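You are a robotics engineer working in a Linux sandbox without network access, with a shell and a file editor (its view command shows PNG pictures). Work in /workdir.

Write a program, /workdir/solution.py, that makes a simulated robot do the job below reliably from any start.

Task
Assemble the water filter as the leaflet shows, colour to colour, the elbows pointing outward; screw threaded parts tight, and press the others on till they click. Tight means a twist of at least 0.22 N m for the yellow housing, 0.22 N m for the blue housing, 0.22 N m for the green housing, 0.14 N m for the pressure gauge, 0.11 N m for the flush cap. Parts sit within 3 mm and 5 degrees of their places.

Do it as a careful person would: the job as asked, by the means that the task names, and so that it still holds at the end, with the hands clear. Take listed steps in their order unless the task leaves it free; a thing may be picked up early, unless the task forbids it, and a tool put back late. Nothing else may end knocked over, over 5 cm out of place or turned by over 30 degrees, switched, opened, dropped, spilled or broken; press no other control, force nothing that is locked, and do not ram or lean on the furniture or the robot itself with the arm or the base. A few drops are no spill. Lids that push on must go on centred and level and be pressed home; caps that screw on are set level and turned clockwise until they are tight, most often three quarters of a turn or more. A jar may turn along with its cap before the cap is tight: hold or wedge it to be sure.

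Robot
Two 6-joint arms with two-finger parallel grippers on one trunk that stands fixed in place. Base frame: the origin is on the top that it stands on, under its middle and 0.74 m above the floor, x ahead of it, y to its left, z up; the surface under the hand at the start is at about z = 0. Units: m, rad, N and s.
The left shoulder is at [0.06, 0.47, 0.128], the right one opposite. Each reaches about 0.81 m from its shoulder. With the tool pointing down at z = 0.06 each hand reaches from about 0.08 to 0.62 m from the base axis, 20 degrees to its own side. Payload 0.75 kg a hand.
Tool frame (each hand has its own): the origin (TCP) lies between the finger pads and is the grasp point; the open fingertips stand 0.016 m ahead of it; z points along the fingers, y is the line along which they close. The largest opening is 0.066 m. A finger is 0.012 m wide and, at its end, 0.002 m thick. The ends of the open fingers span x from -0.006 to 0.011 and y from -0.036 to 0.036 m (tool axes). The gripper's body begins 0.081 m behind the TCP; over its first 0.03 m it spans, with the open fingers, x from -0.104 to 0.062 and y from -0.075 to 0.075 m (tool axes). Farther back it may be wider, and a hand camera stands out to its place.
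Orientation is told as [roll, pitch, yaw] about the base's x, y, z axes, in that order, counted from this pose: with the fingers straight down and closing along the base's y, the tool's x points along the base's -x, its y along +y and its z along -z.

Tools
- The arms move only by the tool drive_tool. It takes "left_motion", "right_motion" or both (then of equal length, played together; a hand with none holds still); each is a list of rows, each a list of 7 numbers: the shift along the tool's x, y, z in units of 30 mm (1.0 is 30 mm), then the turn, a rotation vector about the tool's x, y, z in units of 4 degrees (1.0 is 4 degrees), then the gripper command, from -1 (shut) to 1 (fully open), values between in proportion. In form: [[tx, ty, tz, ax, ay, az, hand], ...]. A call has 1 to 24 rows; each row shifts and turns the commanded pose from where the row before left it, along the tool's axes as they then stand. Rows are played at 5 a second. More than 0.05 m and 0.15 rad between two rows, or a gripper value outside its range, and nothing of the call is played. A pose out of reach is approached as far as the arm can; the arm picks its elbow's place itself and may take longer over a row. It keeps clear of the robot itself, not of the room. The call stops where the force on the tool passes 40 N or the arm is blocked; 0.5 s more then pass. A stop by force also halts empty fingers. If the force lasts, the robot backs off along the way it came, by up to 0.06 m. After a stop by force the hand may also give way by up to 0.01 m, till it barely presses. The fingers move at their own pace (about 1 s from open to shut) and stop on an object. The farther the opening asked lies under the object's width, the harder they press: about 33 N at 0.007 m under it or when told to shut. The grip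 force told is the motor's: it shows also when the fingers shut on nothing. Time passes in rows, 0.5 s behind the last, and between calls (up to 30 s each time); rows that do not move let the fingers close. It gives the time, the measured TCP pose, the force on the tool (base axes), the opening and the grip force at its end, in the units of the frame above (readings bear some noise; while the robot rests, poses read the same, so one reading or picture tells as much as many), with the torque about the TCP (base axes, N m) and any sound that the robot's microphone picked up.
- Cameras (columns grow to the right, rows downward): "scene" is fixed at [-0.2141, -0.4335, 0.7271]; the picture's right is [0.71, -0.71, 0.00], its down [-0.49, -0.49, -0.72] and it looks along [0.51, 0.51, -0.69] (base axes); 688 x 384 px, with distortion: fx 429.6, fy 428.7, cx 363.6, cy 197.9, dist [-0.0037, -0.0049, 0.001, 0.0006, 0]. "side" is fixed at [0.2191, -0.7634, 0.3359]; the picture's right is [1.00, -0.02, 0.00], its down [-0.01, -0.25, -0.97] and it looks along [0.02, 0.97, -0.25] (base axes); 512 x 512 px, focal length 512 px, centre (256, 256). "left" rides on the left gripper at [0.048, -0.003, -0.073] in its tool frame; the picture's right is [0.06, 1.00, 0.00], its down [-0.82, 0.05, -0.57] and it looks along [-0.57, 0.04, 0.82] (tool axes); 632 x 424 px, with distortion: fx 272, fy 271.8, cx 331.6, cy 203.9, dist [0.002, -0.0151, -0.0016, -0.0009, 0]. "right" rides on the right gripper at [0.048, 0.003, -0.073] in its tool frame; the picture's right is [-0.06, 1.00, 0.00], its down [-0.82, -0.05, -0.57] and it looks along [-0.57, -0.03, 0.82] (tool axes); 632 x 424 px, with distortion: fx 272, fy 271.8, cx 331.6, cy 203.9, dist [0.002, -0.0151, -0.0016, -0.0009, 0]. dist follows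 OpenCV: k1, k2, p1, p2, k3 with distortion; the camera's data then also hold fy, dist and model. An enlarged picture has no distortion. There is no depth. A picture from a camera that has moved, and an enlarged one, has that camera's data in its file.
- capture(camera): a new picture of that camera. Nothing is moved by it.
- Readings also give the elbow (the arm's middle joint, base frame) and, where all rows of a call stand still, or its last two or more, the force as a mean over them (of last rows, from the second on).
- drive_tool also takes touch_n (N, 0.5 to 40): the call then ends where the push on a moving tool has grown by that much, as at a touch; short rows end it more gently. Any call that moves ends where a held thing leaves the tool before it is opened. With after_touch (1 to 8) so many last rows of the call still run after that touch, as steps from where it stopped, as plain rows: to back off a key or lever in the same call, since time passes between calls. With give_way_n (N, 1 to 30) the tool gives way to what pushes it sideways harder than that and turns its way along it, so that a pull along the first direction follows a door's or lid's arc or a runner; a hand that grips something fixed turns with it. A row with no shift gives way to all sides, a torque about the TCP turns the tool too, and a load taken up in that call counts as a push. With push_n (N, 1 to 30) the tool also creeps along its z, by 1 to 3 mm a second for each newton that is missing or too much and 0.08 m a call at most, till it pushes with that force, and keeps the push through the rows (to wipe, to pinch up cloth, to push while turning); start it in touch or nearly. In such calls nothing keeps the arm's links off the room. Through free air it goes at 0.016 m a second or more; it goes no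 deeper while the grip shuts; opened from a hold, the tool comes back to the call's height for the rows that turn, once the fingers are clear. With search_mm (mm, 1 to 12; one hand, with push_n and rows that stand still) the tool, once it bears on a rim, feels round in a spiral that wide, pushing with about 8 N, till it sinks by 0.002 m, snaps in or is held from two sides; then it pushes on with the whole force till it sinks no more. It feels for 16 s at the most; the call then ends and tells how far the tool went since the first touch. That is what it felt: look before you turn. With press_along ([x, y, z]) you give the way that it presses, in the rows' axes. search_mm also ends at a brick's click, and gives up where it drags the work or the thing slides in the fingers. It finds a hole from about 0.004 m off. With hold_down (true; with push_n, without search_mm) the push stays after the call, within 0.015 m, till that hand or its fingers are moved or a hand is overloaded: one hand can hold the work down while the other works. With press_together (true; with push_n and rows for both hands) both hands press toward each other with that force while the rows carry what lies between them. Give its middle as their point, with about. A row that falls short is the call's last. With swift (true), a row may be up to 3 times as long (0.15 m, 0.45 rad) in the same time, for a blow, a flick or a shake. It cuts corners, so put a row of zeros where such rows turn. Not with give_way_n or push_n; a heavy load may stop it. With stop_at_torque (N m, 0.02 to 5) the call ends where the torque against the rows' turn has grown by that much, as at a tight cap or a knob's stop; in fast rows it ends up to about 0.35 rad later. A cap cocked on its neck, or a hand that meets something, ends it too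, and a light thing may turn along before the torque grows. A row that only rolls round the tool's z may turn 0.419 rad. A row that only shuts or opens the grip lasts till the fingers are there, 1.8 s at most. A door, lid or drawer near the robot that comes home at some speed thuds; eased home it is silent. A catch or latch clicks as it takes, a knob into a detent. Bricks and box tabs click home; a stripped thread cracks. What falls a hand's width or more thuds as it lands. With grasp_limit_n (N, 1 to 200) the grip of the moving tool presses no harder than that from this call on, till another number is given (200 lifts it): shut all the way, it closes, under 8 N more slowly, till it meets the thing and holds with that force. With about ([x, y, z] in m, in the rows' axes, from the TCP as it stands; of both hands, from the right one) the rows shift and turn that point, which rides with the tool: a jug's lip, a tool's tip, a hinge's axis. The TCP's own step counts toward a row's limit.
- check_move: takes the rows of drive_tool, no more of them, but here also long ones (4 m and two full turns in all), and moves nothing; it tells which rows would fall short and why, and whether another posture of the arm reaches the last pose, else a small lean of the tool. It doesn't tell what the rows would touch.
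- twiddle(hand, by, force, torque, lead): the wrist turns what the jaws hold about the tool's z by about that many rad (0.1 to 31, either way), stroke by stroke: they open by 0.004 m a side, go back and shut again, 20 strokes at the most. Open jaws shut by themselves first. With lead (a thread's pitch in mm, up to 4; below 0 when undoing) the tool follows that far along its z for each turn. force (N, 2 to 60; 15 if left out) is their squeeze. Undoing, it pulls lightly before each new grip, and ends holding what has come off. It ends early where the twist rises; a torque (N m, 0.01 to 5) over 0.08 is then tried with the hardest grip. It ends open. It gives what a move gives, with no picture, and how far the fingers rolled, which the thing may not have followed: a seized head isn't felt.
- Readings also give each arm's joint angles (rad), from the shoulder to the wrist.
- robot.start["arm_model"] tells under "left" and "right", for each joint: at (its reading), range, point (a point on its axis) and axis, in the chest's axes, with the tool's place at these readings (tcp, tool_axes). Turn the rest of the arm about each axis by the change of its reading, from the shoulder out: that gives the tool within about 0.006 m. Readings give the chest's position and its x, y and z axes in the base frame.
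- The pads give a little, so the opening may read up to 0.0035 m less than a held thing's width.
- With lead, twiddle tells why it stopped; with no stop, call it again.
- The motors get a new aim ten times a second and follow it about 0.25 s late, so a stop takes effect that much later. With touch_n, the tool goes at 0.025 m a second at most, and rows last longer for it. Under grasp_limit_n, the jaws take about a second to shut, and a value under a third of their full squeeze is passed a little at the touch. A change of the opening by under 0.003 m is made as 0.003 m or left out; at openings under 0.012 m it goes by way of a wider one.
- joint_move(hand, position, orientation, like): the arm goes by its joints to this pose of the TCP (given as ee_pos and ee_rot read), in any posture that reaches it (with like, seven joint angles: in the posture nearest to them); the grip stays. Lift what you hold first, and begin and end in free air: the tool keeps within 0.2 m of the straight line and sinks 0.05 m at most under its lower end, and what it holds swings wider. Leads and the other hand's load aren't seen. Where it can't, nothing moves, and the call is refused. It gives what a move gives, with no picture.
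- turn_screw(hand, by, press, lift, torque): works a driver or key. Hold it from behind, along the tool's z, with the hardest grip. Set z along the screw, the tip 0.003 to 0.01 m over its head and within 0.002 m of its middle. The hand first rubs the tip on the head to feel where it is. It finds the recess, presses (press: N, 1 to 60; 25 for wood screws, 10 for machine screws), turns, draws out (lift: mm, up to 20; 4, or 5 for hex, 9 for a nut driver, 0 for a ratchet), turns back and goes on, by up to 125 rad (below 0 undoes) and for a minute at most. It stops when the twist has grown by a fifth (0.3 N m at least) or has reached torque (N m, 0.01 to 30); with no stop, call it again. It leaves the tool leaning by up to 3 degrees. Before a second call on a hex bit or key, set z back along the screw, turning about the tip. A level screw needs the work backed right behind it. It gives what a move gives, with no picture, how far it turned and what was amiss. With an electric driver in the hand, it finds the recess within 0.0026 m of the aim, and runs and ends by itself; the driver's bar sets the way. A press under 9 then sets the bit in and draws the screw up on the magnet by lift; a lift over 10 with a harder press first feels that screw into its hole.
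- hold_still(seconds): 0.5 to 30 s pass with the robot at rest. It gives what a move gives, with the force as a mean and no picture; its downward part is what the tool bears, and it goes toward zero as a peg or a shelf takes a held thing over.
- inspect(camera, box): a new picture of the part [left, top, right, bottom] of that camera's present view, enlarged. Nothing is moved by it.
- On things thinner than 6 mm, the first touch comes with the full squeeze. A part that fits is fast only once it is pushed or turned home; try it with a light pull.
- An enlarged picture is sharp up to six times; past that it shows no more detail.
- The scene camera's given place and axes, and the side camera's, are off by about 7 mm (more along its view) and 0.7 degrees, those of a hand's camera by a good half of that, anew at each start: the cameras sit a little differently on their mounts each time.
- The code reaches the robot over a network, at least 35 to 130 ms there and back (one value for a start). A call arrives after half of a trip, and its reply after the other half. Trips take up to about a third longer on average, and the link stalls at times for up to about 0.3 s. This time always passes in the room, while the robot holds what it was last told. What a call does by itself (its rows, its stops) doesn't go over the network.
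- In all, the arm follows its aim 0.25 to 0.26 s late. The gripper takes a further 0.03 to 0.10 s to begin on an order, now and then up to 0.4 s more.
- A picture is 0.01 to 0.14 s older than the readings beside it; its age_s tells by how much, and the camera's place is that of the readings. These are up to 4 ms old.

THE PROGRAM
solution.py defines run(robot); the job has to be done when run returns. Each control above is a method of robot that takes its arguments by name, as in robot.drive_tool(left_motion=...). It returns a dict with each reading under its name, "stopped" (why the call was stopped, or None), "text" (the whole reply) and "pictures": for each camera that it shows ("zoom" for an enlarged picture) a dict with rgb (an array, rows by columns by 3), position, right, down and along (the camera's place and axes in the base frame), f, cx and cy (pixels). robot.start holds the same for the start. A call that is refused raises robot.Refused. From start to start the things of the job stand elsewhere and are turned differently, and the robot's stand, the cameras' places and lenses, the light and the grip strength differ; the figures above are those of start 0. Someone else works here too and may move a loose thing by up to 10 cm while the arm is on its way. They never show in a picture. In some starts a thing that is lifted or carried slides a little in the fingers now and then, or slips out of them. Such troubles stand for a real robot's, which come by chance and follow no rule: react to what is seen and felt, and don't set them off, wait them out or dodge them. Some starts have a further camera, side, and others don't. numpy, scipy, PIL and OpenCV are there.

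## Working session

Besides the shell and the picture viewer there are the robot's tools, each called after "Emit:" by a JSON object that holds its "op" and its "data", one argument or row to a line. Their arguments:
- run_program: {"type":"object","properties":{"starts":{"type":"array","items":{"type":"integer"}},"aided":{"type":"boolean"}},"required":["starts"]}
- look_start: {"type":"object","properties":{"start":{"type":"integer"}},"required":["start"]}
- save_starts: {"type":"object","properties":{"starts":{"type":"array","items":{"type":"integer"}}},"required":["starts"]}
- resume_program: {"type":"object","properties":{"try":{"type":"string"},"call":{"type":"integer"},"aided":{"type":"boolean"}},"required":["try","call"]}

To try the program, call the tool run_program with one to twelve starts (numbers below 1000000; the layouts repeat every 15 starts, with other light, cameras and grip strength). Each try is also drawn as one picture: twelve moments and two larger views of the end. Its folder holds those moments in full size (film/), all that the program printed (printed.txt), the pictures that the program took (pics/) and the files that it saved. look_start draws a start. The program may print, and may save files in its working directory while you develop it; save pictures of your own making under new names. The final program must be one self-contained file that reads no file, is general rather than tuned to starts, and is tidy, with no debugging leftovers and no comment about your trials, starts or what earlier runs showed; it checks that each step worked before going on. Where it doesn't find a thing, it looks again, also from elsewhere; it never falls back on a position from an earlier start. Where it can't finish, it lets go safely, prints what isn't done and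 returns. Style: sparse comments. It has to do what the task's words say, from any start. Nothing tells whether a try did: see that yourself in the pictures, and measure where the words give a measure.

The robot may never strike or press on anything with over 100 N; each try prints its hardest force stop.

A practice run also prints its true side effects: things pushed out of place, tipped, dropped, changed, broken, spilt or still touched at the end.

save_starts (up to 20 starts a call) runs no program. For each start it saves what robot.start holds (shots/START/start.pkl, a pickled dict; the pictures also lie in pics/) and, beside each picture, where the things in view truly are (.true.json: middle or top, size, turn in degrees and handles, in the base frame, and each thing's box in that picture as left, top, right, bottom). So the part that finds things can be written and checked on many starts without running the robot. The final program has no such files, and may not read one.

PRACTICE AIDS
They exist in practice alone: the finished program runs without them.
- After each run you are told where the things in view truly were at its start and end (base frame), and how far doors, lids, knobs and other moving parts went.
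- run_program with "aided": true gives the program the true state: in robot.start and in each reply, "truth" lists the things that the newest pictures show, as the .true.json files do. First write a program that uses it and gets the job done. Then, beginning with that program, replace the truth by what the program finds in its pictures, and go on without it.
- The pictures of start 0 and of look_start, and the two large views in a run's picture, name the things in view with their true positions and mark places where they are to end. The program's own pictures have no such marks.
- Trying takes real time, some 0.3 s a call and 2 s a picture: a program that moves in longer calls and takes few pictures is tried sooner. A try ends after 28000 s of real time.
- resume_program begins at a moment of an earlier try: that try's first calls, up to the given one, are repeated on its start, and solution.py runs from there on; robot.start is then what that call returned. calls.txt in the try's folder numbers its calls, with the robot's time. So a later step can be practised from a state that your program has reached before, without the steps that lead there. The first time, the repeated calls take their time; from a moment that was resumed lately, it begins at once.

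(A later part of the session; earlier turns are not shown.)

```bash
cd /workdir && ls && wc -l src/*.py && diff -r src src_v079 && cat dev/seg.sh dev/mk.sh dev/final.py
```

```text
__pycache__
dev
pics
runs
shots
solution.py
src
src_v043
src_v050
src_v059
src_v066
src_v071
src_v079
start0
  100 src/10_base.py
  236 src/20_arm.py
  263 src/30_vision.py
  217 src/40_parts.py
   80 src/50_space.py
   61 src/55_survey.py
  254 src/60_bench.py
  203 src/70_plan.py
  409 src/80_job.py
    8 src/90_run.py
 1831 total
#!/bin/bash
# seg.sh run from to [width] [exclude]
cd /workdir; awk -F'[][]' -v a=$2 -v b=$3 '$2>=a && $2<=b' runs/$1/log.txt | grep -vE "${5:-NOTHING}" | sed -E 's/ +/ /g; s/np.float64//g' | cut -c1-${4:-150}
#!/bin/bash
# usage: mk.sh testfile  -> solution.py = src parts + testfile
cd /workdir; cat src/[1-8]*.py "$@" > solution.py; python3 -m py_compile solution.py && echo built $(wc -l < solution.py)
import glob, re
text = ''.join(open(f).read() for f in sorted(glob.glob('/workdir/src/*.py')))
drop = re.compile(r'^\s*(if (fit|base): )?(log|dbg|dump|save)\(')
text = ''.join(l for l in text.splitlines(True) if not drop.match(l))
assert not re.search(r'\b(log|dbg|dump|save|tr)\(|SPY', text)
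compile(text, 'solution.py', 'exec')
open('/workdir/solution.py', 'w').write(text); print('final', text.count('\n'), 'lines; longest', max(map(len, text.splitlines())))
```

```bash
cd /workdir && cat src/80_job.py
```

```text
class Job:
    PITCH = 0.002

    def __init__(self, robot):
        self.seats = leaflet_steps()
        self.bench = Bench(robot, [seat.name for seat in self.seats])
        self.arm = self.part = self.grip = self.tried = None

    def holding(self):
        width, opening = self.part.shape.width, self.arm.opening
        if self.part.across:
            return 0.6 * min(width, self.part.across) < opening < self.part.opening - 0.005
        return max(0.4 * width, width - 0.006) < opening < width + 0.004

    def see(self, spread=0.005, rise=0.0015):
        """Measures the part where it stands."""
        part, view = self.part, self.bench.picture(self.arm, self.part)
        tilt = 0.1 if part.shape is RING and part.pose.tilt > 0.1 else 1e-4
        spreads = [spread, spread, rise, tilt, tilt, 0.2 if part.shape.period or part.fallen else 1e-4]
        steps = (0, -1.8 * spread, 1.8 * spread)
        fit = best_fit(view, part.shape, part.pose, spreads, [(x, y, 0, 0, 0, 0) for x in steps for y in steps], pivot=part.middle)
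        log('   see', fit.pose.minus(part.pose) * 1000, fit.count, fit.share); dbg(view, part, fit.pose, 'see')
        if fit.count < 15 or fit.share < 0.25:
            raise Trouble('it is not where it was')
        part.pose = fit.pose

    def see_in_hand(self, seat=None):
        """Measures the part in the fingers and, if it is near, the seat."""
        arm, shape = self.arm, self.part.shape
        if not self.holding():
            raise Trouble('it is not in the fingers')
        view, tool = self.bench.picture(arm, self.part), arm.tool
        spreads = np.array([0.003, 0.0007, 0.003, min(0.008, shape.sway), shape.sway, 0.1 if shape.period > np.pi else 1e-4])
        slides = [np.r_[tool.R @ (x, 0, z), tool.R @ Y * sway * shape.sway]
                  for z in (0, 0.004, 0.008) for x, sway in ((0, 0), (0.004, 0), (-0.004, 0), (0, 1.5), (0, -1.5))]
        held = Fit(view, shape, tool @ self.grip, spreads * [0.3, 1, 0.3, 1, 0.4, 1], (5, 3, 2), tool(PAD), tool.R)
        slid = best_fit(view, shape, tool @ self.grip, spreads, slides, pivot=tool(PAD), axes=tool.R)
        fit = slid if slid.count > 1.15 * held.count + 5 else held
        log('   in hand', (tool.inv @ fit.pose).minus(self.grip) * 1000, fit.count, fit.share, held.count, slid.count)
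        if fit.count < 12 or fit.share < 0.2:
            dbg(view, self.part, fit.pose, 'lost')
            if seat:
                raise Trouble('it has slid in the fingers')
            return
        self.grip = tool.inv @ fit.pose
        dbg(view, self.part, fit.pose, 'hand', tp=tool.p, tR=tool.R)
        if seat:
            view.hide(fit.pose(shape.skin))
            self.see_seat(view, seat)

    def see_seat(self, view, seat):
        """Measures the hand against the manifold, or against the housing that bears the seat."""
        arm, tool, base = self.arm, self.arm.tool, seat.base and seat.base.part
        hide_fingers(view, arm)
        for other in self.bench.parts:
            if other.pose and other is not self.part and other.shape is not RING and not base:
                view.hide(other.pose(other.shape.skin))
        looks, pose = (base.shape, base.pose) if base else (lambda eye: DISCS, self.bench.manifold)
        mark = Fit(view, looks, pose, [0.002, 0.002, 0.0002 if base else 0.002] + [0.003] * 3, (6, 3, 2), tool.p)
        log('   fix', (pose @ mark.pose.inv @ tool).minus(tool) * 1000, mark.count, mark.share)
        if mark.share < 0.2 and mark.wanted > 30:
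            raise Trouble('its seat is not where it was')
        if mark.count >= 15:
            arm.fix = (pose @ mark.pose.inv @ tool).minus(arm.chain.pose(arm.q + arm.offsets))
        if base: dbg(view, base, mark.pose, 'base')

    def clear_of(self, pose, hand):
        """The lift that takes the fingers off the part."""
        return Z * (pose(self.part.shape.hull)[:, 2].max() + 0.025 - (pose @ hand)(PAD)[2])

    def grip_pose(self, hand):
        """The tool's pose for a grip, kept from digging into what the part lies on."""
        tool = self.part.pose @ hand
        lowest = tool(hand_points(self.part.opening)[-8:])[:, 2].min()
        return tool if self.bench.on_rack(self.part.pose) else tool.moved(Z * max(0, self.part.floor - lowest))

    def close_on(self, hand):
        """Brings the open fingers down round the part and shuts them."""
        arm, part = self.arm, self.part
        arm.width, up = part.opening, self.clear_of(part.pose, hand)
        for _ in range(3):
            hover = (part.pose @ hand).moved(up)
            self.bench.travel(arm, arm.within_reach(hover, hover(PAD)) or hover)
            self.see()
            if norm((part.pose @ hand)(PAD) + up - arm.tool(PAD)) < 0.006:
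                break
        short = Z * 0.007 * (part.shape is RING)
        arm.lower(self.grip_pose(hand).moved(short), PAD, 0.002)
        self.see(0.002)
        if norm(self.grip_pose(hand)(PAD) + short - arm.tool(PAD)) > 0.0018:
            arm.lower(self.grip_pose(hand).moved(short), PAD, 0.0012)
        if short.any():
            arm.sink(PAD, self.grip_pose(hand)(PAD)[2])
        arm.jaws(0)
        found = hand.inv.nudged((arm.tool.inv @ part.pose).minus(hand.inv) * [1, 0, 1, 0, 1, part.shape.period > np.pi])
        log('   shut', arm.opening * 1000, found.minus(hand.inv) * 1000)
        self.grip = found
        if not self.holding():
            raise Trouble('the fingers missed it')

    def take(self, leg):
        self.bench.use(leg.arm)
        self.arm, self.tried, self.part.across = leg.arm, self.part.pose @ leg.hand, leg.width
        self.arm.fix = np.zeros(6)
        self.close_on(leg.hand)
        if not self.part.threaded:
            self.arm.move(self.arm.tool.moved(Z * 0.02), 0.01)
            self.see_in_hand()
        self.tried = None

    def at(self, target, rise=0.0):
        return target.moved(Z * rise) @ self.grip.inv

    def carry(self, target, rise):
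        goal = self.at(target, rise)
        self.bench.travel(self.arm, self.arm.within_reach(goal, goal(self.grip.p)) or goal, [self.part], self.grip(self.part.shape.skin))

    def let_go(self, pose):
        arm, shape = self.arm, self.part.shape
        arm.relax()
        arm.jaws(0.014 if shape is RING else self.part.opening)
        self.part.pose, self.grip = pose, None
        arm.move(arm.tool.moved(self.clear_of(pose, pose.inv @ arm.tool)), 0.012)

    def set_down(self, target):
        self.carry(target, 0.02)
        self.see_in_hand()
        self.arm.move(self.at(target, -0.002), 0.004, touching=True)
        self.let_go(target.nudged((self.arm.tool @ self.grip).minus(target) * [1, 1, 0, 0, 0, 1]))

    def height(self, target):
        return self.arm.tool(self.grip.p)[2] - target.p[2]

    def enter(self, seat, target):
        """Lowers the part onto its pin or neck; gives the place to aim at."""
        arm, sleeved = self.arm, seat.passing > seat.entry
        self.carry(target, seat.passing + 0.02)
        self.see_in_hand(seat)
        if sleeved:
            above = self.at(target, seat.passing + 0.006)
            arm.move(arm.within_reach(above, above(self.grip.p)) or above, 0.005)
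            arm.move(self.at(target, seat.passing - 0.012), 0.004, touching=True)
            if self.height(target) > seat.passing - 0.005:
                raise Trouble('it does not go over the cartridge')
        for attempt in range(8):
            aim = target.moved(heading(attempt * 2.4) * 0.001 * (attempt > 1))
            arm.move(self.at(aim, seat.entry + 0.012), 0.008)
            self.see_in_hand(seat)
            if self.part.shape is RING:
                if arm.lower(self.at(target, NECK + 0.002 + max(0, TIP - self.grip.p[2])), self.grip.p):
                    return target
                continue
            arm.lower(self.at(aim, seat.entry + (0.008 if sleeved else 0.003)), self.grip.p)
            arm.move(self.at(aim, seat.entry - 0.003), 0.002, touching=True, rest=1)
            first = self.height(target)
            log('   touch', (arm.tool(self.grip.p) - target.p) * 1000, arm.force, tr(self.part.name))
            if sleeved:
                return aim
            arm.push(arm.joints_for(self.at(aim, seat.entry - 0.009)), self.grip.p, 2)
            log('   probe', (arm.tool(self.grip.p) - target.p) * 1000, arm.force, tr(self.part.name))
            if self.height(target) < min(first - 0.002, seat.entry - 0.004) and norm((arm.tool(self.grip.p) - aim.p)[:2]) < 0.0035:
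                return aim
        raise Trouble('it does not go on')

    def bear_down(self, goal, point, pushes, steer=0.0):
        """Presses a point of the tool down with each force and sideways shift in turn, until the click."""
        arm, drift = self.arm, np.zeros(3)
        out = unit((goal.p - arm.chain.shoulder) * [1, 1, 0])
        for force, ahead, aside in pushes:
            if 'snap' in arm.heard:
                break
            try:
                arm.push(arm.joints_for(goal.moved(drift + ahead * out + aside * np.cross(Z, out))), point, force)
            except Trouble:
                break
            miss = goal(point) - arm.tool(point)
            if 'snap' not in arm.heard and (norm(miss[:2]) > 0.007 or miss[2] > 0.008):
                raise Trouble('it slides off its pin')
            drift += steer * miss * [1, 1, 0]
            log('   push', force, ahead, aside, (arm.tool(point) - goal(point)) * 1000, arm.force, arm.heard, tr(self.part.name))

    def press(self, seat, aim, leg):
        """Presses the part home in the fingers or, if need be, with the shut fingertips on its top."""
        arm, shape, ahead = self.arm, self.part.shape, 0.013 * leg.lean
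        pushes = [(force, ahead, 0) for force in (4, 9, 14, 19, 24, 28) if not shape.period]
        if seat.entry > 0.015:
            pushes += [(30, *shift) for shift in ((0.003, 0), (-0.003, 0), (0.006, 0), (-0.006, 0), (0, 0.008), (0, -0.008), (0, 0))]
        self.bear_down(self.at(aim, 0.002), self.grip.p, pushes)
        R = arm.tool.R
        self.let_go(aim)
        if 'snap' not in arm.heard:
            self.align(aim, leg.hand)
            if self.part.pose.p[2] - aim.p[2] > seat.entry - 0.003:
                raise Trouble('it has not gone onto its pin')
            arm.jaws(0, 15)
            corner = Z * TIP + X * 0.004 * (leg.lean > 0)
            top = Pose(aim.p + Z * (shape.height + 0.001), R) @ Pose(-corner)
            arm.lower(top.moved(Z * 0.006), corner, 0.001)
            self.bear_down(top, corner, [(force, ahead, 0) for force in (4, 8, 12, 16, 20, 24, 28, 32)], 0.7)
            arm.relax()
            arm.move(top.moved(Z * 0.01))
            arm.jaws(shape.opening)
        if 'snap' not in arm.heard:
            raise Trouble('it does not click')
        if abs(self.see_seated(aim)[5]) > 0.08:
            raise Trouble('it has clicked on askew')

    def align(self, home, hand):
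        """Turns a part on its pin until it points the right way; once clicked on it no longer turns."""
        arm = self.arm
        for _ in range(5):
            error = self.see_seated(home)[5]
            if abs(error) < 0.03:
                return
            arm.lower(self.part.pose @ hand, PAD, 0.001)
            arm.jaws(0, 15)
            self.turn(arm.tool, home.p, error, touching=True, rest=1)
            self.let_go(self.part.pose)
        raise Trouble('it does not point the right way')

    def seat_ring(self, home):
        """A ring that hangs on its neck is pushed in at its low side and down at its high side."""
        arm = self.arm
        for _ in range(4):
            off = self.see_seated(home)
            if off[2] < 0.0028 and self.part.pose.tilt < 0.13:
                return
            low, planner = unit(self.part.pose.R[:, 2] * [1, 1, 0]), Planner(self.bench, self.part)
            tips = min((Pose(home.p + Z * 0.025, tool_axes(bearing(low) + side)) @ Pose(-Z * TIP) for side in (np.pi / 2, -np.pi / 2)),
                       key=lambda tool: planner.cost(arm, tool))
            arm.jaws(0, 15)
            beside = 0.035 + max(0.004, norm(off[:2]))
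            for out, stroke in ((beside, [(beside, 0.022), (0.028, 0.0235), (0.034, 0.022)]), (-0.026, [(-0.026, 0.021)])):
                self.bench.travel(arm, tips.moved(low * out))
                arm.lower(tips.moved(low * out - Z * 0.005), Z * TIP, 0.001)
                for reach, depth in (*stroke, (out, 0)):
                    arm.move(tips.moved(low * reach - Z * depth), 0.004, touching=True)
            arm.jaws(0.04)
        raise Trouble('it hangs on the neck')

    def turn(self, start, centre, angle, force=0, **options):
        """Turns the hand clockwise from a pose about an upright axis, following the thread; False at a stop."""
        parts = np.linspace(0, angle, 2 + int(abs(angle) / 0.12))[1:]
        way = [start.spun(centre, -Z * part).moved(-Z * max(part, 0) * self.PITCH / (2 * np.pi)) for part in parts]
        way = map(self.arm.joints_for, way)
        return self.arm.follow([q + force * self.arm.give(q, PAD) for q in way], **options)

    def tighten(self, centre, twist):
        """Winds the wrist up in small steps with the hardest grip; True once the part bears the twist."""
        arm = self.arm
        arm.jaws(0)
        start, lead = arm.tool, arm.aim - arm.q
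        for angle in np.arange(1, 11) * 0.015:
            arm.command([arm.joints_for(start.spun(centre, -Z * angle)) + lead], rest=1)
            log('   tighten', angle, arm.twist, (arm.tool.minus(start)[5] + angle) * 1000)
            if arm.twist > twist and arm.tool.minus(start)[5] + angle > 0.025:
                return True
        return False

    def screw(self, seat, aim, lean):
        arm, part, home = self.arm, self.part, self.bench.manifold @ seat.local
        yaw, length = Planner(self.bench, part).stroke(arm, home, lean)
        hand, rise = part.shape.hand(yaw, lean), np.clip(self.height(home), 0, seat.entry)
        start, tight = self.at(aim, rise), False
        log('   stroke', yaw, length)
        for _ in range(int(40 / max(length, 0.7))):
            part.threaded, part.pose = True, home.moved(Z * rise)
            arm.jaws(0, 0.5 / part.shape.width)
            if not self.holding():
                raise Trouble('the fingers missed it')
            self.grip = arm.tool.inv @ part.pose
            free = self.turn(start, home.p, length, 3, touching=True, stop_at_torque=0.18)
            log('   turned', free, arm.twist, (arm.tool(self.grip.p) - home.p) * 1000, tr(part.name))
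            tight = (not free or arm.twist > 0.2) and self.tighten(home.p, 0.15 + 1.5 * seat.twist)
            if tight:
                break
            rise = np.clip(self.height(home), 0, rise)
            arm.relax()
            arm.jaws(part.shape.opening)
            start = home.moved(Z * rise) @ hand
            done = (bearing(start.R[:, 1]) - bearing(arm.tool.R[:, 1]) + 0.3) % (2 * np.pi) - 0.3
            self.turn(start.spun(home.p, -Z * done), home.p, -done)
            arm.lower(start, PAD, 0.001, 0.006)
        self.let_go(home)
        rise = self.see_seated(home, 0.003)[2]
        part.threaded = rise < seat.entry - 0.002
        if not tight or rise > 0.0035:
            raise Trouble('it does not screw down tight')

    def see_seated(self, home, expected=np.inf):
        """Measures how far the part is off its place; also from elsewhere if that is unclear or higher than expected."""
        arm, part, bench, found = self.arm, self.part, self.bench, []
        tilt = 0.15 if part.shape is RING else 1e-4
        spreads = [0.0006 + 0.01 * tilt] * 2 + [0.004, tilt, tilt, 0.2 if part.shape.period else 1e-4]
        hung = [np.r_[0.004 * low + 0.007 * Z, 0.3 * np.cross(Z, low)] for low in (X, Y, -X, -Y)]
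        hung.append(np.r_[part.pose.p - home.p, np.cross(Z, part.pose.R[:, 2])])
        starts = [np.zeros(6)] + (hung if part.shape is RING else [np.r_[0.006 * Z, 0, 0, 0]])
        for sight in (None, (0, 0.3), (1.2, 0.2), (-1.2, 0.2)):
            view = bench.look(arm, part.middle, *sight, home.p[2] + part.shape.height + 0.04) if sight else bench.picture(arm)
            fit = view and best_fit(view, part.shape, home, spreads, starts, pivot=home(part.shape.middle))
            if fit: log('   seated', fit.pose.minus(home) * 1000, fit.count, fit.share, tr(part.name)); dbg(view, part, fit.pose, 'seated')
            if fit and fit.count >= 25 and fit.share >= (0.45 if part.shape is RING else 0.22):
                found.append(fit.pose.minus(home))
                if found[0][2] < expected:
                    break
        if not found:
            raise Trouble('it is not on its seat')
        part.pose = home.nudged(np.median(found, 0))
        return part.pose.minus(home)

    def fetch(self, seat):
        """Gets the part into a grip that suits its seat, standing it up or handing it over on the table if need be."""
        for _ in range(7):
            leg = Planner(self.bench, self.part).plan(seat)
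            self.take(leg)
            if leg.final:
                return leg
            self.set_down(leg.target)
        raise Trouble('no hand gets it to its seat')

    def caught_on(self, part):
        """The seat whose neck a loose ring has fallen over, if any."""
        local = self.bench.manifold.inv(part.pose.p)
        return next((seat for seat in self.seats if part.shape is RING and seat.name == part.name and norm((local - seat.local.p)[:2]) < 0.018), None)

    def fit(self, seat):
        home = self.bench.manifold @ seat.local
        loose = [part for part in self.bench.parts if part.name == seat.name and part.pose and not part.seat]
        if not loose:
            raise Trouble('it was not found')
        self.part = part = min(loose, key=lambda p: (self.caught_on(p) not in (seat, None), norm(p.pose.p - home.p)))
        if self.caught_on(part) is seat:
            self.arm = min(self.bench.arms, key=lambda arm: norm(arm.chain.shoulder - home.p))
            self.bench.use(self.arm)
            self.see_seat(self.bench.look(self.arm, home.p, 0, 0, 0.1) or self.bench.picture(self.arm), seat)
            self.seat_ring(home)
        else:
            leg = self.fetch(seat)
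            self.arm.heard, home = '', leg.target
            aim = home if part.threaded else self.enter(seat, home)
            if seat.twist:
                self.screw(seat, aim, leg.lean)
            elif part.shape is RING:
                self.let_go(aim)
                self.seat_ring(aim)
            else:
                self.press(seat, aim, leg)
        log('END', seat.label, tr(part.name))
        part.pose, part.seat, seat.part, self.part = home, seat, part, None

    def put_away(self):
        """Takes the part in the fingers back to the table."""
        arm, part = self.arm, self.part
        R = part.pose.R if part.fallen else np.eye(3)
        arm.move(arm.tool.moved(Z * 0.02), 0.005)
        part.pose = Pose(arm.tool(self.grip.p), R)
        cost, target = min(Planner(self.bench, part).resting_places(arm, self.grip.inv, R), key=first_item, default=(np.inf, None))
        if cost == np.inf:
            raise Trouble('no room to put it down')
        self.set_down(target)

    def free_hand(self):
        """Lets go after trouble. Where it happened is avoided from then on, and a part on the table is to be found anew."""
        if self.part and self.arm:
            self.bench.mishaps.append((self.arm, self.tried or self.arm.tool))
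            if self.grip and self.holding() and not self.part.threaded:
                self.put_away()
            else:
                self.arm.relax()
                self.arm.jaws(self.part.opening)
            self.bench.park(self.arm)
            if self.part.floor < 0.01:
                self.part.pose = None
        self.part = self.arm = self.grip = self.tried = None

    def work(self):
        """Does the steps in their order; after any trouble, or a shift of the manifold, all things are found anew."""
        unsure = not self.bench.surveyed
        for seat in self.seats:
            for _ in range(6):
                try:
                    if unsure:
                        self.free_hand()
                        self.bench.start_up()
                        self.bench.survey()
                    unsure = False
                    if not seat.part:
                        save((self, None)); log('STEP', seat.label)
                        self.fit(seat)
                        unsure = norm(self.arm.fix[:2]) > 0.0035
                    break
                except (Trouble, self.bench.robot.Refused) as trouble:
                    log('TROUBLE', seat.label, trouble, tr(seat.name))
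                    print(f'{seat.label}: {trouble}')
                    unsure = True
            else:
                return

    def finish(self):
        """Lets go, takes both hands clear and tells what is not done."""
        for step, *arguments in ((self.free_hand,), *((self.bench.park, arm) for arm in self.bench.arms)):
            try:
                step(*arguments)
            except (Trouble, self.bench.robot.Refused) as trouble:
                print(f'clearing the hands: {trouble}')
        left = [seat.label for seat in self.seats if not seat.part]
        print('Not done: ' + ', '.join(left) if left else 'The filter is assembled.')
```

```bash
cd /workdir && cat src/10_base.py src/20_arm.py src/50_space.py
```

```text
"""Assembles the water filter: seal rings, cartridges, housings, vent caps, gauge and flush cap, tap grip and elbows."""
import cv2
import numpy as np
from scipy.spatial import ConvexHull
from scipy.spatial.transform import Rotation

X, Y, Z = np.eye(3)
DOWN = np.diag([-1.0, 1.0, -1.0])
SIDES = {'left': 1, 'right': -1}
MAX_OPEN = 0.066
TIP = 0.016
PAD = 0.010 * Z


class Trouble(Exception):
    """A step that did not work."""


class Unreachable(Trouble):
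    """A place that the hand does not get to."""


def norm(v):
    return float(np.linalg.norm(v))


def first_item(pair):
    return pair[0]


def unit(v):
    return v / np.maximum(np.linalg.norm(v, axis=-1, keepdims=True), 1e-12)


def turn(vector):
    return cv2.Rodrigues(np.asarray(vector, float))[0]


def unturn(matrix):
    return Rotation.from_matrix(matrix).as_rotvec()


def wrap(angle, period=2 * np.pi):
    return (angle + period / 2) % period - period / 2


def heading(angle):
    angle = np.asarray(angle, float)
    return np.stack([np.cos(angle), np.sin(angle), 0 * angle], -1)


def bearing(v):
    return float(np.arctan2(v[1], v[0]))


def lattice(xs, ys, zs):
    return np.stack(np.meshgrid(xs, ys, zs, indexing='ij'), -1).reshape(-1, 3).astype(float)


def circles(radius, heights, count=14):
    return np.concatenate([radius * heading(np.arange(count) * 2 * np.pi / count) + Z * z for z in heights])


class Pose:
    """A rigid frame: position p, axes in the columns of R."""

    def __init__(self, p=(0, 0, 0), R=np.eye(3)):
        self.p, self.R = np.array(p, float), np.array(R, float)

    def __matmul__(self, other):
        return Pose(self(other.p), self.R @ other.R)

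    def __call__(self, points):
        return np.asarray(points, float) @ self.R.T + self.p

    @property
    def inv(self):
        return Pose(-self.R.T @ self.p, self.R.T)

    @property
    def tilt(self):
        return float(np.arccos(np.clip(self.R[2, 2], -1, 1)))

    def moved(self, shift):
        return Pose(self.p + shift, self.R)

    def nudged(self, twist):
        return Pose(self.p + twist[:3], turn(twist[3:]) @ self.R)

    def minus(self, other):
        return np.r_[self.p - other.p, unturn(self.R @ other.R.T)]

    def spun(self, centre, vector):
        spin = turn(vector)
        return Pose(centre + spin @ (self.p - centre), spin @ self.R)


def tool_axes(yaw, lean=0.0):
    """Fingers down, the camera's far side toward yaw; lean swings the fingertips that way."""
    return turn(Z * yaw) @ turn(-Y * lean) @ DOWN


class Chain:
    """Kinematics of one arm: base yaw, shoulder, elbow and a three-axis wrist."""
    USED = [0, 1, 3, 4, 5, 6]

    def __init__(self, model, chest):
        points = np.array(model['point'])[self.USED] + chest
        upper = points[2] - points[1]
        self.shoulder, self.range = points[1], np.array(model['range'])[self.USED]
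        self.spin = np.sign(model['axis'][0][2])
        self.upper, self.fore, self.hand = norm(upper), norm(points[4] - points[2]), norm(model['tcp'] + chest - points[4])
        self.bend = np.arctan2(upper @ heading(self.spin * model['at'][0]), upper[2]) - model['at'][1]

    def links(self, q):
        """The tool's pose, each joint's axis and a point on it."""
        base = turn(Z * self.spin * q[0])
        fore = base @ turn(Y * (q[1] + q[2]))
        roll = fore @ turn(Z * self.spin * q[3])
        hand = roll @ turn(Y * q[4]) @ turn(Z * self.spin * q[5])
        elbow = self.shoulder + self.upper * base @ [np.sin(q[1] + self.bend), 0, np.cos(q[1] + self.bend)]
        wrist = elbow + self.fore * fore[:, 2]
        axes = [self.spin * Z, base[:, 1], base[:, 1], self.spin * fore[:, 2], roll[:, 1], self.spin * hand[:, 2]]
        return Pose(wrist + self.hand * hand[:, 2], hand), np.array(axes), np.array([self.shoulder] * 2 + [elbow] + [wrist] * 3)

    def pose(self, q):
        return self.links(q)[0]

    def jacobian(self, q, point=None):
        tool, axes, points = self.links(q)
        return np.r_[np.cross(axes, (tool.p if point is None else point) - points).T, axes.T]

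    def solve(self, goal):
        span = goal.p - self.hand * goal.R[:, 2] - self.shoulder
        fold = np.arccos(np.clip((span @ span - self.upper ** 2 - self.fore ** 2) / (2 * self.upper * self.fore), -1, 1))
        pitch = np.arctan2(norm(span[:2]), span[2]) - np.arctan2(self.fore * np.sin(fold), self.upper + self.fore * np.cos(fold))
        M = (turn(Z * bearing(span)) @ turn(Y * (pitch + fold))).T @ goal.R
        return np.array([self.spin * bearing(span), pitch - self.bend, fold + self.bend, self.spin * np.arctan2(M[1, 2], M[0, 2]),
                         np.arccos(np.clip(M[2, 2], -1, 1)), self.spin * np.arctan2(M[2, 1], -M[2, 0])])

    def stretch(self, q):
        return self.upper * np.sin(q[1] + self.bend) + self.fore * np.sin(q[1] + q[2])

    def slack(self, q):
        """How far the joints are from their stops and from singular postures."""
        return min((q - self.range[:, 0]).min() - 0.1, (self.range[:, 1] - q).min() - 0.1, q[2] - 0.55, q[4] - 0.3, 4 * (self.stretch(q) - 0.08))


class Arm:
    """Drives one hand to true poses, allowing for joint offsets, sag and friction."""
    FRICTION = np.array([2.5, 13, 7, 3, 3.3, 2.8]) * 1e-3
    STIFFNESS = np.array([43, 265, 227, 10, 37, 10.0])

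    def __init__(self, robot, side):
        self.robot, self.side, self.sign = robot, side, SIDES[side]
        self.chain = Chain(robot.start['arm_model'][side], np.array(robot.start['chest position']))
        self.offsets = np.zeros(6)
        self.white = self.partner = None
        self.fix = np.zeros(6)
        self.width, self.heard = MAX_OPEN, ''
        self.read(robot.start)
        self.mount = self.told.inv @ View(robot.start['pictures'][side]).pose
        self.start_over()

    def start_over(self):
        self.leads = np.array([-self.FRICTION, self.FRICTION])
        self.reset_aim()

    def read(self, reply):
        self.reply = reply
        self.told = Pose(reply[self.side + '_ee_pos'], Rotation.from_euler('xyz', reply[self.side + '_ee_rot']).as_matrix() @ DOWN)
        self.q = self.chain.solve(self.told)
        self.opening = reply[self.side + '_opening']
        self.heard += str(reply.get('heard', ''))

    def tool_at(self, q):
        return self.chain.pose(q + self.offsets).nudged(self.fix)

    def joints_for(self, goal):
        return self.chain.solve(goal.nudged(-self.fix)) - self.offsets

    @property
    def tool(self):
        return self.tool_at(self.q)

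    @property
    def force(self):
        return np.array(self.reply.get(self.side + '_mean force', self.reply[self.side + '_ft_force']))

    def sag(self, q):
        return np.array([0, -0.06 * self.chain.stretch(q), 0, 0, 0, 0])

    def row(self, shift=(0, 0, 0), spin=(0, 0, 0)):
        grip = np.clip(2 * self.width / MAX_OPEN - 1, -1, 1)
        return [float(v) for v in (*np.divide(shift, 0.03), *np.degrees(spin) / 4, grip)]

    def command(self, aims, rest=0, **options):
        """Sends the joints' aims as rows; False if the arm fell short or stopped at a torque."""
        rows, last = [], self.chain.pose(self.aim)
        for aim in aims:
            step = last.inv @ self.chain.pose(aim)
            count = 1 + int(max(norm(step.p) / 0.045, norm(unturn(step.R)) / 0.14))
            for part in np.linspace(self.aim, aim, count + 1)[1:]:
                step, last = last.inv @ self.chain.pose(part), self.chain.pose(part)
                rows.append(self.row(step.p, unturn(step.R)))
            self.aim = aim
        rows += [self.row()] * rest
        return all(self.drive(rows[i:i + 24], **options) for i in range(0, len(rows), 24))

    def drive(self, rows, **options):
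        reply = self.robot.drive_tool(**{self.side + '_motion': rows}, **options)
        self.read(reply)
        if not reply['stopped'] and 'out of reach' not in reply['text']:
            return True
        self.reset_aim()
        if reply['stopped'] and 'torque grew' not in reply['stopped']:
            # Such a stop also resets the commanded pose of the other arm.
            self.partner.read(self.reply)
            self.partner.reset_aim()
            raise Trouble('the hand was stopped')
        return False

    def allows(self, pose):
        """Whether the robot comes down to a pose, with a little to spare, or stops short of its own body."""
        pose = pose.moved(0.002 * (unit((self.chain.shoulder - pose.p) * [1, 1, 0]) - Z))
        high, low = self.joints_for(Pose((*pose.p[:2], 0.17), pose.R)), self.joints_for(pose)
        poses = [self.chain.pose(q) for q in (*np.linspace(self.aim, high, 5), low + self.sag(low) + self.leads.mean(0))]
        steps = [a.inv @ b for a, b in zip(poses, poses[1:])]
        rows = [self.row(step.p, unturn(step.R)) for step in steps]
        return 'fall short' not in self.robot.check_move(**{self.side + '_motion': rows})['text']

    def reset_aim(self):
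        """Rows are relative, so the commanded pose is set anew wherever it is not known."""
        self.aim = self.q + self.sag(self.q) + self.leads.mean(0)
        if self.aim[2] < 0.4:
            # With the wrist at its stop, an all but straight elbow can only fold the right way.
            self.aim += (0.45 - self.aim[2]) * np.array([0, -0.6, 1, 0, 0, 0])
            self.aim[4] = self.chain.range[4, 1] - 0.03
        pose = self.chain.pose(self.aim)
        angles = Rotation.from_matrix(pose.R @ DOWN).as_euler('xyz')
        self.read(self.robot.joint_move(hand=self.side, position=pose.p.tolist(), orientation=angles.tolist(),
                                        like=np.insert(self.aim, 2, 0).tolist()))

    def follow(self, way, touching=False, **options):
        """Runs the joints through the given places, each led by its friction and sag."""
        aims, last, run = [], self.q, np.zeros(6)
        self.leads = np.clip(self.leads, -0.06, 0.06)
        lead = np.clip(self.aim - self.q - self.sag(self.q), *self.leads)
        for q in way:
            step, last = q - last, q
            run = np.where(step * run < 0, step, run + step)
            lead = np.where(np.abs(step) > 3e-4, np.where(step > 0, self.leads[1], self.leads[0]), lead)
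            aims.append(q + self.sag(q) + lead)
        if not self.command(aims, **options):
            return False
        if not touching and self.chain.stretch(last) > 0.15:
            short = last - self.q
            self.leads += short * np.where(np.abs(short) > 0.012, 0.8, np.clip(np.abs(run) / 0.02, 0, 0.4))
            self.leads[(run > 0).astype(int), np.arange(6)] += 0.15 * np.clip(short, -0.004, 0.004) * (np.abs(run) > 0.02)
        return True

    def give(self, q, point):
        """How far to aim the joints beyond their places for each newton that a point of the tool is to press down."""
        return -self.chain.jacobian(q, self.chain.pose(q)(point))[2] / self.STIFFNESS

    def push(self, q, point, force):
        lead = self.give(q, point)
        sliding = np.clip(lead / 2e-4, -1, 1) * np.diff(self.leads, axis=0)[0] / 2
        return self.command([q + self.sag(q) + self.leads.mean(0) + sliding + lead * force], rest=2)

    def relax(self):
        self.command([self.q + self.sag(self.q) + self.leads.mean(0)])

    def line(self, goal, pace=0.025, start=None):
        start = start or self.tool
        gap = goal.minus(start)
        count = int(np.ceil(max(1, norm(gap[:3]) / pace, norm(gap[3:]) / 0.1)))
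        return [self.joints_for(start.nudged(gap * part)) for part in np.linspace(0, 1, count + 1)[1:]]

    def swing(self, start, end):
        """A way that is straight in the joints."""
        count = 1 + int(np.abs(end - start).max() / 0.11)
        while True:
            way = np.linspace(start, end, count + 1)
            poses = [self.chain.pose(q) for q in way]
            longest = max(max(norm(a.p - b.p) / 0.033, norm(a.R - b.R) / 0.16) for a, b in zip(poses, poses[1:]))
            if longest <= 1:
                return list(way[1:])
            count = int(count * longest) + 1

    def within_reach(self, pose, pivot):
        """Leans a pose about a point until the arm reaches it; None if it never does."""
        axis = unit(np.cross(pose.p - self.chain.shoulder, Z))
        for angle in np.arange(0, 0.9, 0.06):
            leaning = pose.spun(pivot, axis * angle)
            if self.chain.slack(self.joints_for(leaning)) > 0:
                return leaning
        return None

    def move(self, goal, pace=0.025, **options):
        self.follow(self.line(goal, pace), **options)

    def lower(self, goal, point, tolerance=0.0006, rise=0.01):
        """Comes down to a pose, each joint from the same side, until a point of the tool is on it."""
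        q = self.joints_for(goal)
        up = self.joints_for(goal.moved(Z * rise)) - q
        up = np.copysign(np.maximum(np.abs(up), rise * np.array([0.9, 1.2, 1.2, 1.5, 1.5, 1.2])), np.where(np.abs(up) < 1e-3, 1, up))
        for attempt in range(6):
            if not self.follow(self.line(self.tool_at(q + up), 0.012) + [q + up * part for part in (1, 0.6, 0.25, 0)], touching=True):
                up = up / 3
                continue
            miss = goal(point) - self.tool(point)
            log('      lower', miss * 1000, (q - self.q) * 1000)
            if norm(miss[:2]) < tolerance * (1 + 0.15 * attempt) and abs(miss[2]) < 0.001 + tolerance:
                return True
            if attempt and miss[2] < -0.011:
                self.start_over()
                raise Trouble('something is in the way')
            self.leads += np.clip(q - self.q, -0.008, 0.008) * (0.5 if attempt else 0.9)
        return False

    def sink(self, point, height):
        """Goes on down after lowering, with the joints' leads as they are, until a point of the tool is at a height."""
        for _ in range(3):
            gap = self.tool(point)[2] - height
            if gap > 0.001:
                self.command([self.aim + self.joints_for(self.tool.moved(-Z * gap)) - self.q], rest=1)

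    @property
    def twist(self):
        """The clockwise torque that the hand puts on what it holds."""
        return self.reply[self.side + '_torque'][2]

    def jaws(self, width, limit=200):
        self.width = width
        self.drive([self.row()], grasp_limit_n=limit)


def hide_fingers(view, arm):
    for finger in finger_points(arm.opening):
        for section in (0, 4, 8):
            view.hide(arm.tool(finger[section:section + 8]))


def solid(pose, low, high, radius=0.0):
    """A box between two corners, swollen sideways by a radius."""
    return pose @ Pose(np.add(low, high) / 2), np.subtract(high, low) / 2, radius


def post(pose, radius, low, high):
    return solid(pose, (0, 0, low), (0, 0, high), radius)


PALM = np.concatenate([lattice((-0.02, 0, 0.02), np.linspace(-0.076, 0.076, 15), [-0.081]),
                       lattice((-0.02, 0.02), (-0.076, -0.055, 0.055, 0.076), [-0.098]),
                       lattice((-0.035, 0.035), np.linspace(-0.035, 0.035, 5), [-0.094]),
                       lattice((0.04, 0.062), np.linspace(-0.02, 0.02, 4), (-0.074, -0.097)),
                       lattice(np.linspace(-0.117, -0.045, 7), (-0.026, -0.009, 0.009, 0.026), [-0.102]),
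                       lattice([-0.12], (-0.026, 0, 0.026), (-0.125, -0.15)), circles(0.04, (-0.12, -0.15, -0.18, -0.21), 10)])


def hand_points(opening):
    """The hand's surface in the tool's frame; the last eight points are the fingertips."""
    sections = np.array([finger.reshape(4, 4, 3) for finger in finger_points(opening)]).transpose(1, 0, 2, 3).reshape(4, 8, 3)
    edges = [np.linspace(sections[i], sections[i - 1], 3, endpoint=False).reshape(-1, 3) for i in (3, 2, 1)]
    return np.concatenate([PALM, *edges, sections[0]])


class Space:
    """Obstacles. Fingertips may come close to the first few, which things stand on."""

    def __init__(self, floors, others):
        frames, self.halves, self.radii = zip(*floors, *others)
        self.axes = np.concatenate([f.R for f in frames], 1)
        self.origins = np.concatenate([f.p @ f.R for f in frames])
        self.floors = len(floors)

    def gaps(self, points):
        x, y, z = (np.abs(points @ self.axes - self.origins).reshape(len(points), -1, 3) - self.halves).transpose(2, 0, 1)
        side = np.hypot(np.maximum(x, 0), np.maximum(y, 0)) + np.minimum(np.maximum(x, y), 0) - self.radii
        return np.hypot(np.maximum(side, 0), np.maximum(z, 0)) + np.minimum(np.maximum(side, z), 0)

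    def clearance(self, tool, points):
        gaps = self.gaps(tool(points))
        gaps[-24:, :self.floors] += 0.012
        return gaps.min()

    def route(self, arm, goal, points):
        """Joint places to a pose by the lowest way that is clear."""
        def toward_home(pose, distance):
            return pose.moved(distance * unit(arm.chain.shoulder * [0, 1, 0] + 0.2 * X - pose.p * [1, 1, 0]))

        start, best = arm.tool, (-1, None)
        ends = [self.clearance(pose, points) for pose in (start, goal)]
        for slant, level, back in lattice((0, 0.06), (0, 0.12, 0.17, 0.21, 0.25, 0.29, 0.33), (0, 0.08)):
            above = [toward_home(Pose((*end.p[:2], level), end.R), slant) for end in (start, goal)]
            first, last = [arm.within_reach(pose, pose.p) if level > end.p[2] else end for pose, end in zip(above, (start, goal))]
            if first is None or last is None:
                continue
            stops = [arm.joints_for(first), arm.joints_for(last)]
            if back:
                stops.insert(1, arm.joints_for(toward_home(arm.tool_at(np.mean(stops, 0)), back)))
            way = arm.line(first) if level > start.p[2] else []
            way += [q for a, b in zip([(way or [arm.q])[-1]] + stops[1:], stops[1:]) for q in arm.swing(a, b)]
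            way += arm.line(goal, start=last) if level > goal.p[2] else []
            if min(arm.chain.slack(q) for q in way) < min(-0.09, arm.chain.slack(arm.q) - 0.03):
                continue
            poses = [arm.tool_at(q) for q in way]
            wanted = [min(0.022, *(gap + 0.25 * norm((pose.p - end.p)[:2]) - 0.002 for gap, end in zip(ends, (start, goal)))) for pose in poses]
            spare = min(self.clearance(pose, points) - gap for pose, gap in zip(poses, wanted))
            if spare >= 0:
                return way
            best = max(best, (spare, way), key=first_item)
        if best[0] < -0.012:
            raise Unreachable('no clear way')
        return best[1]
```

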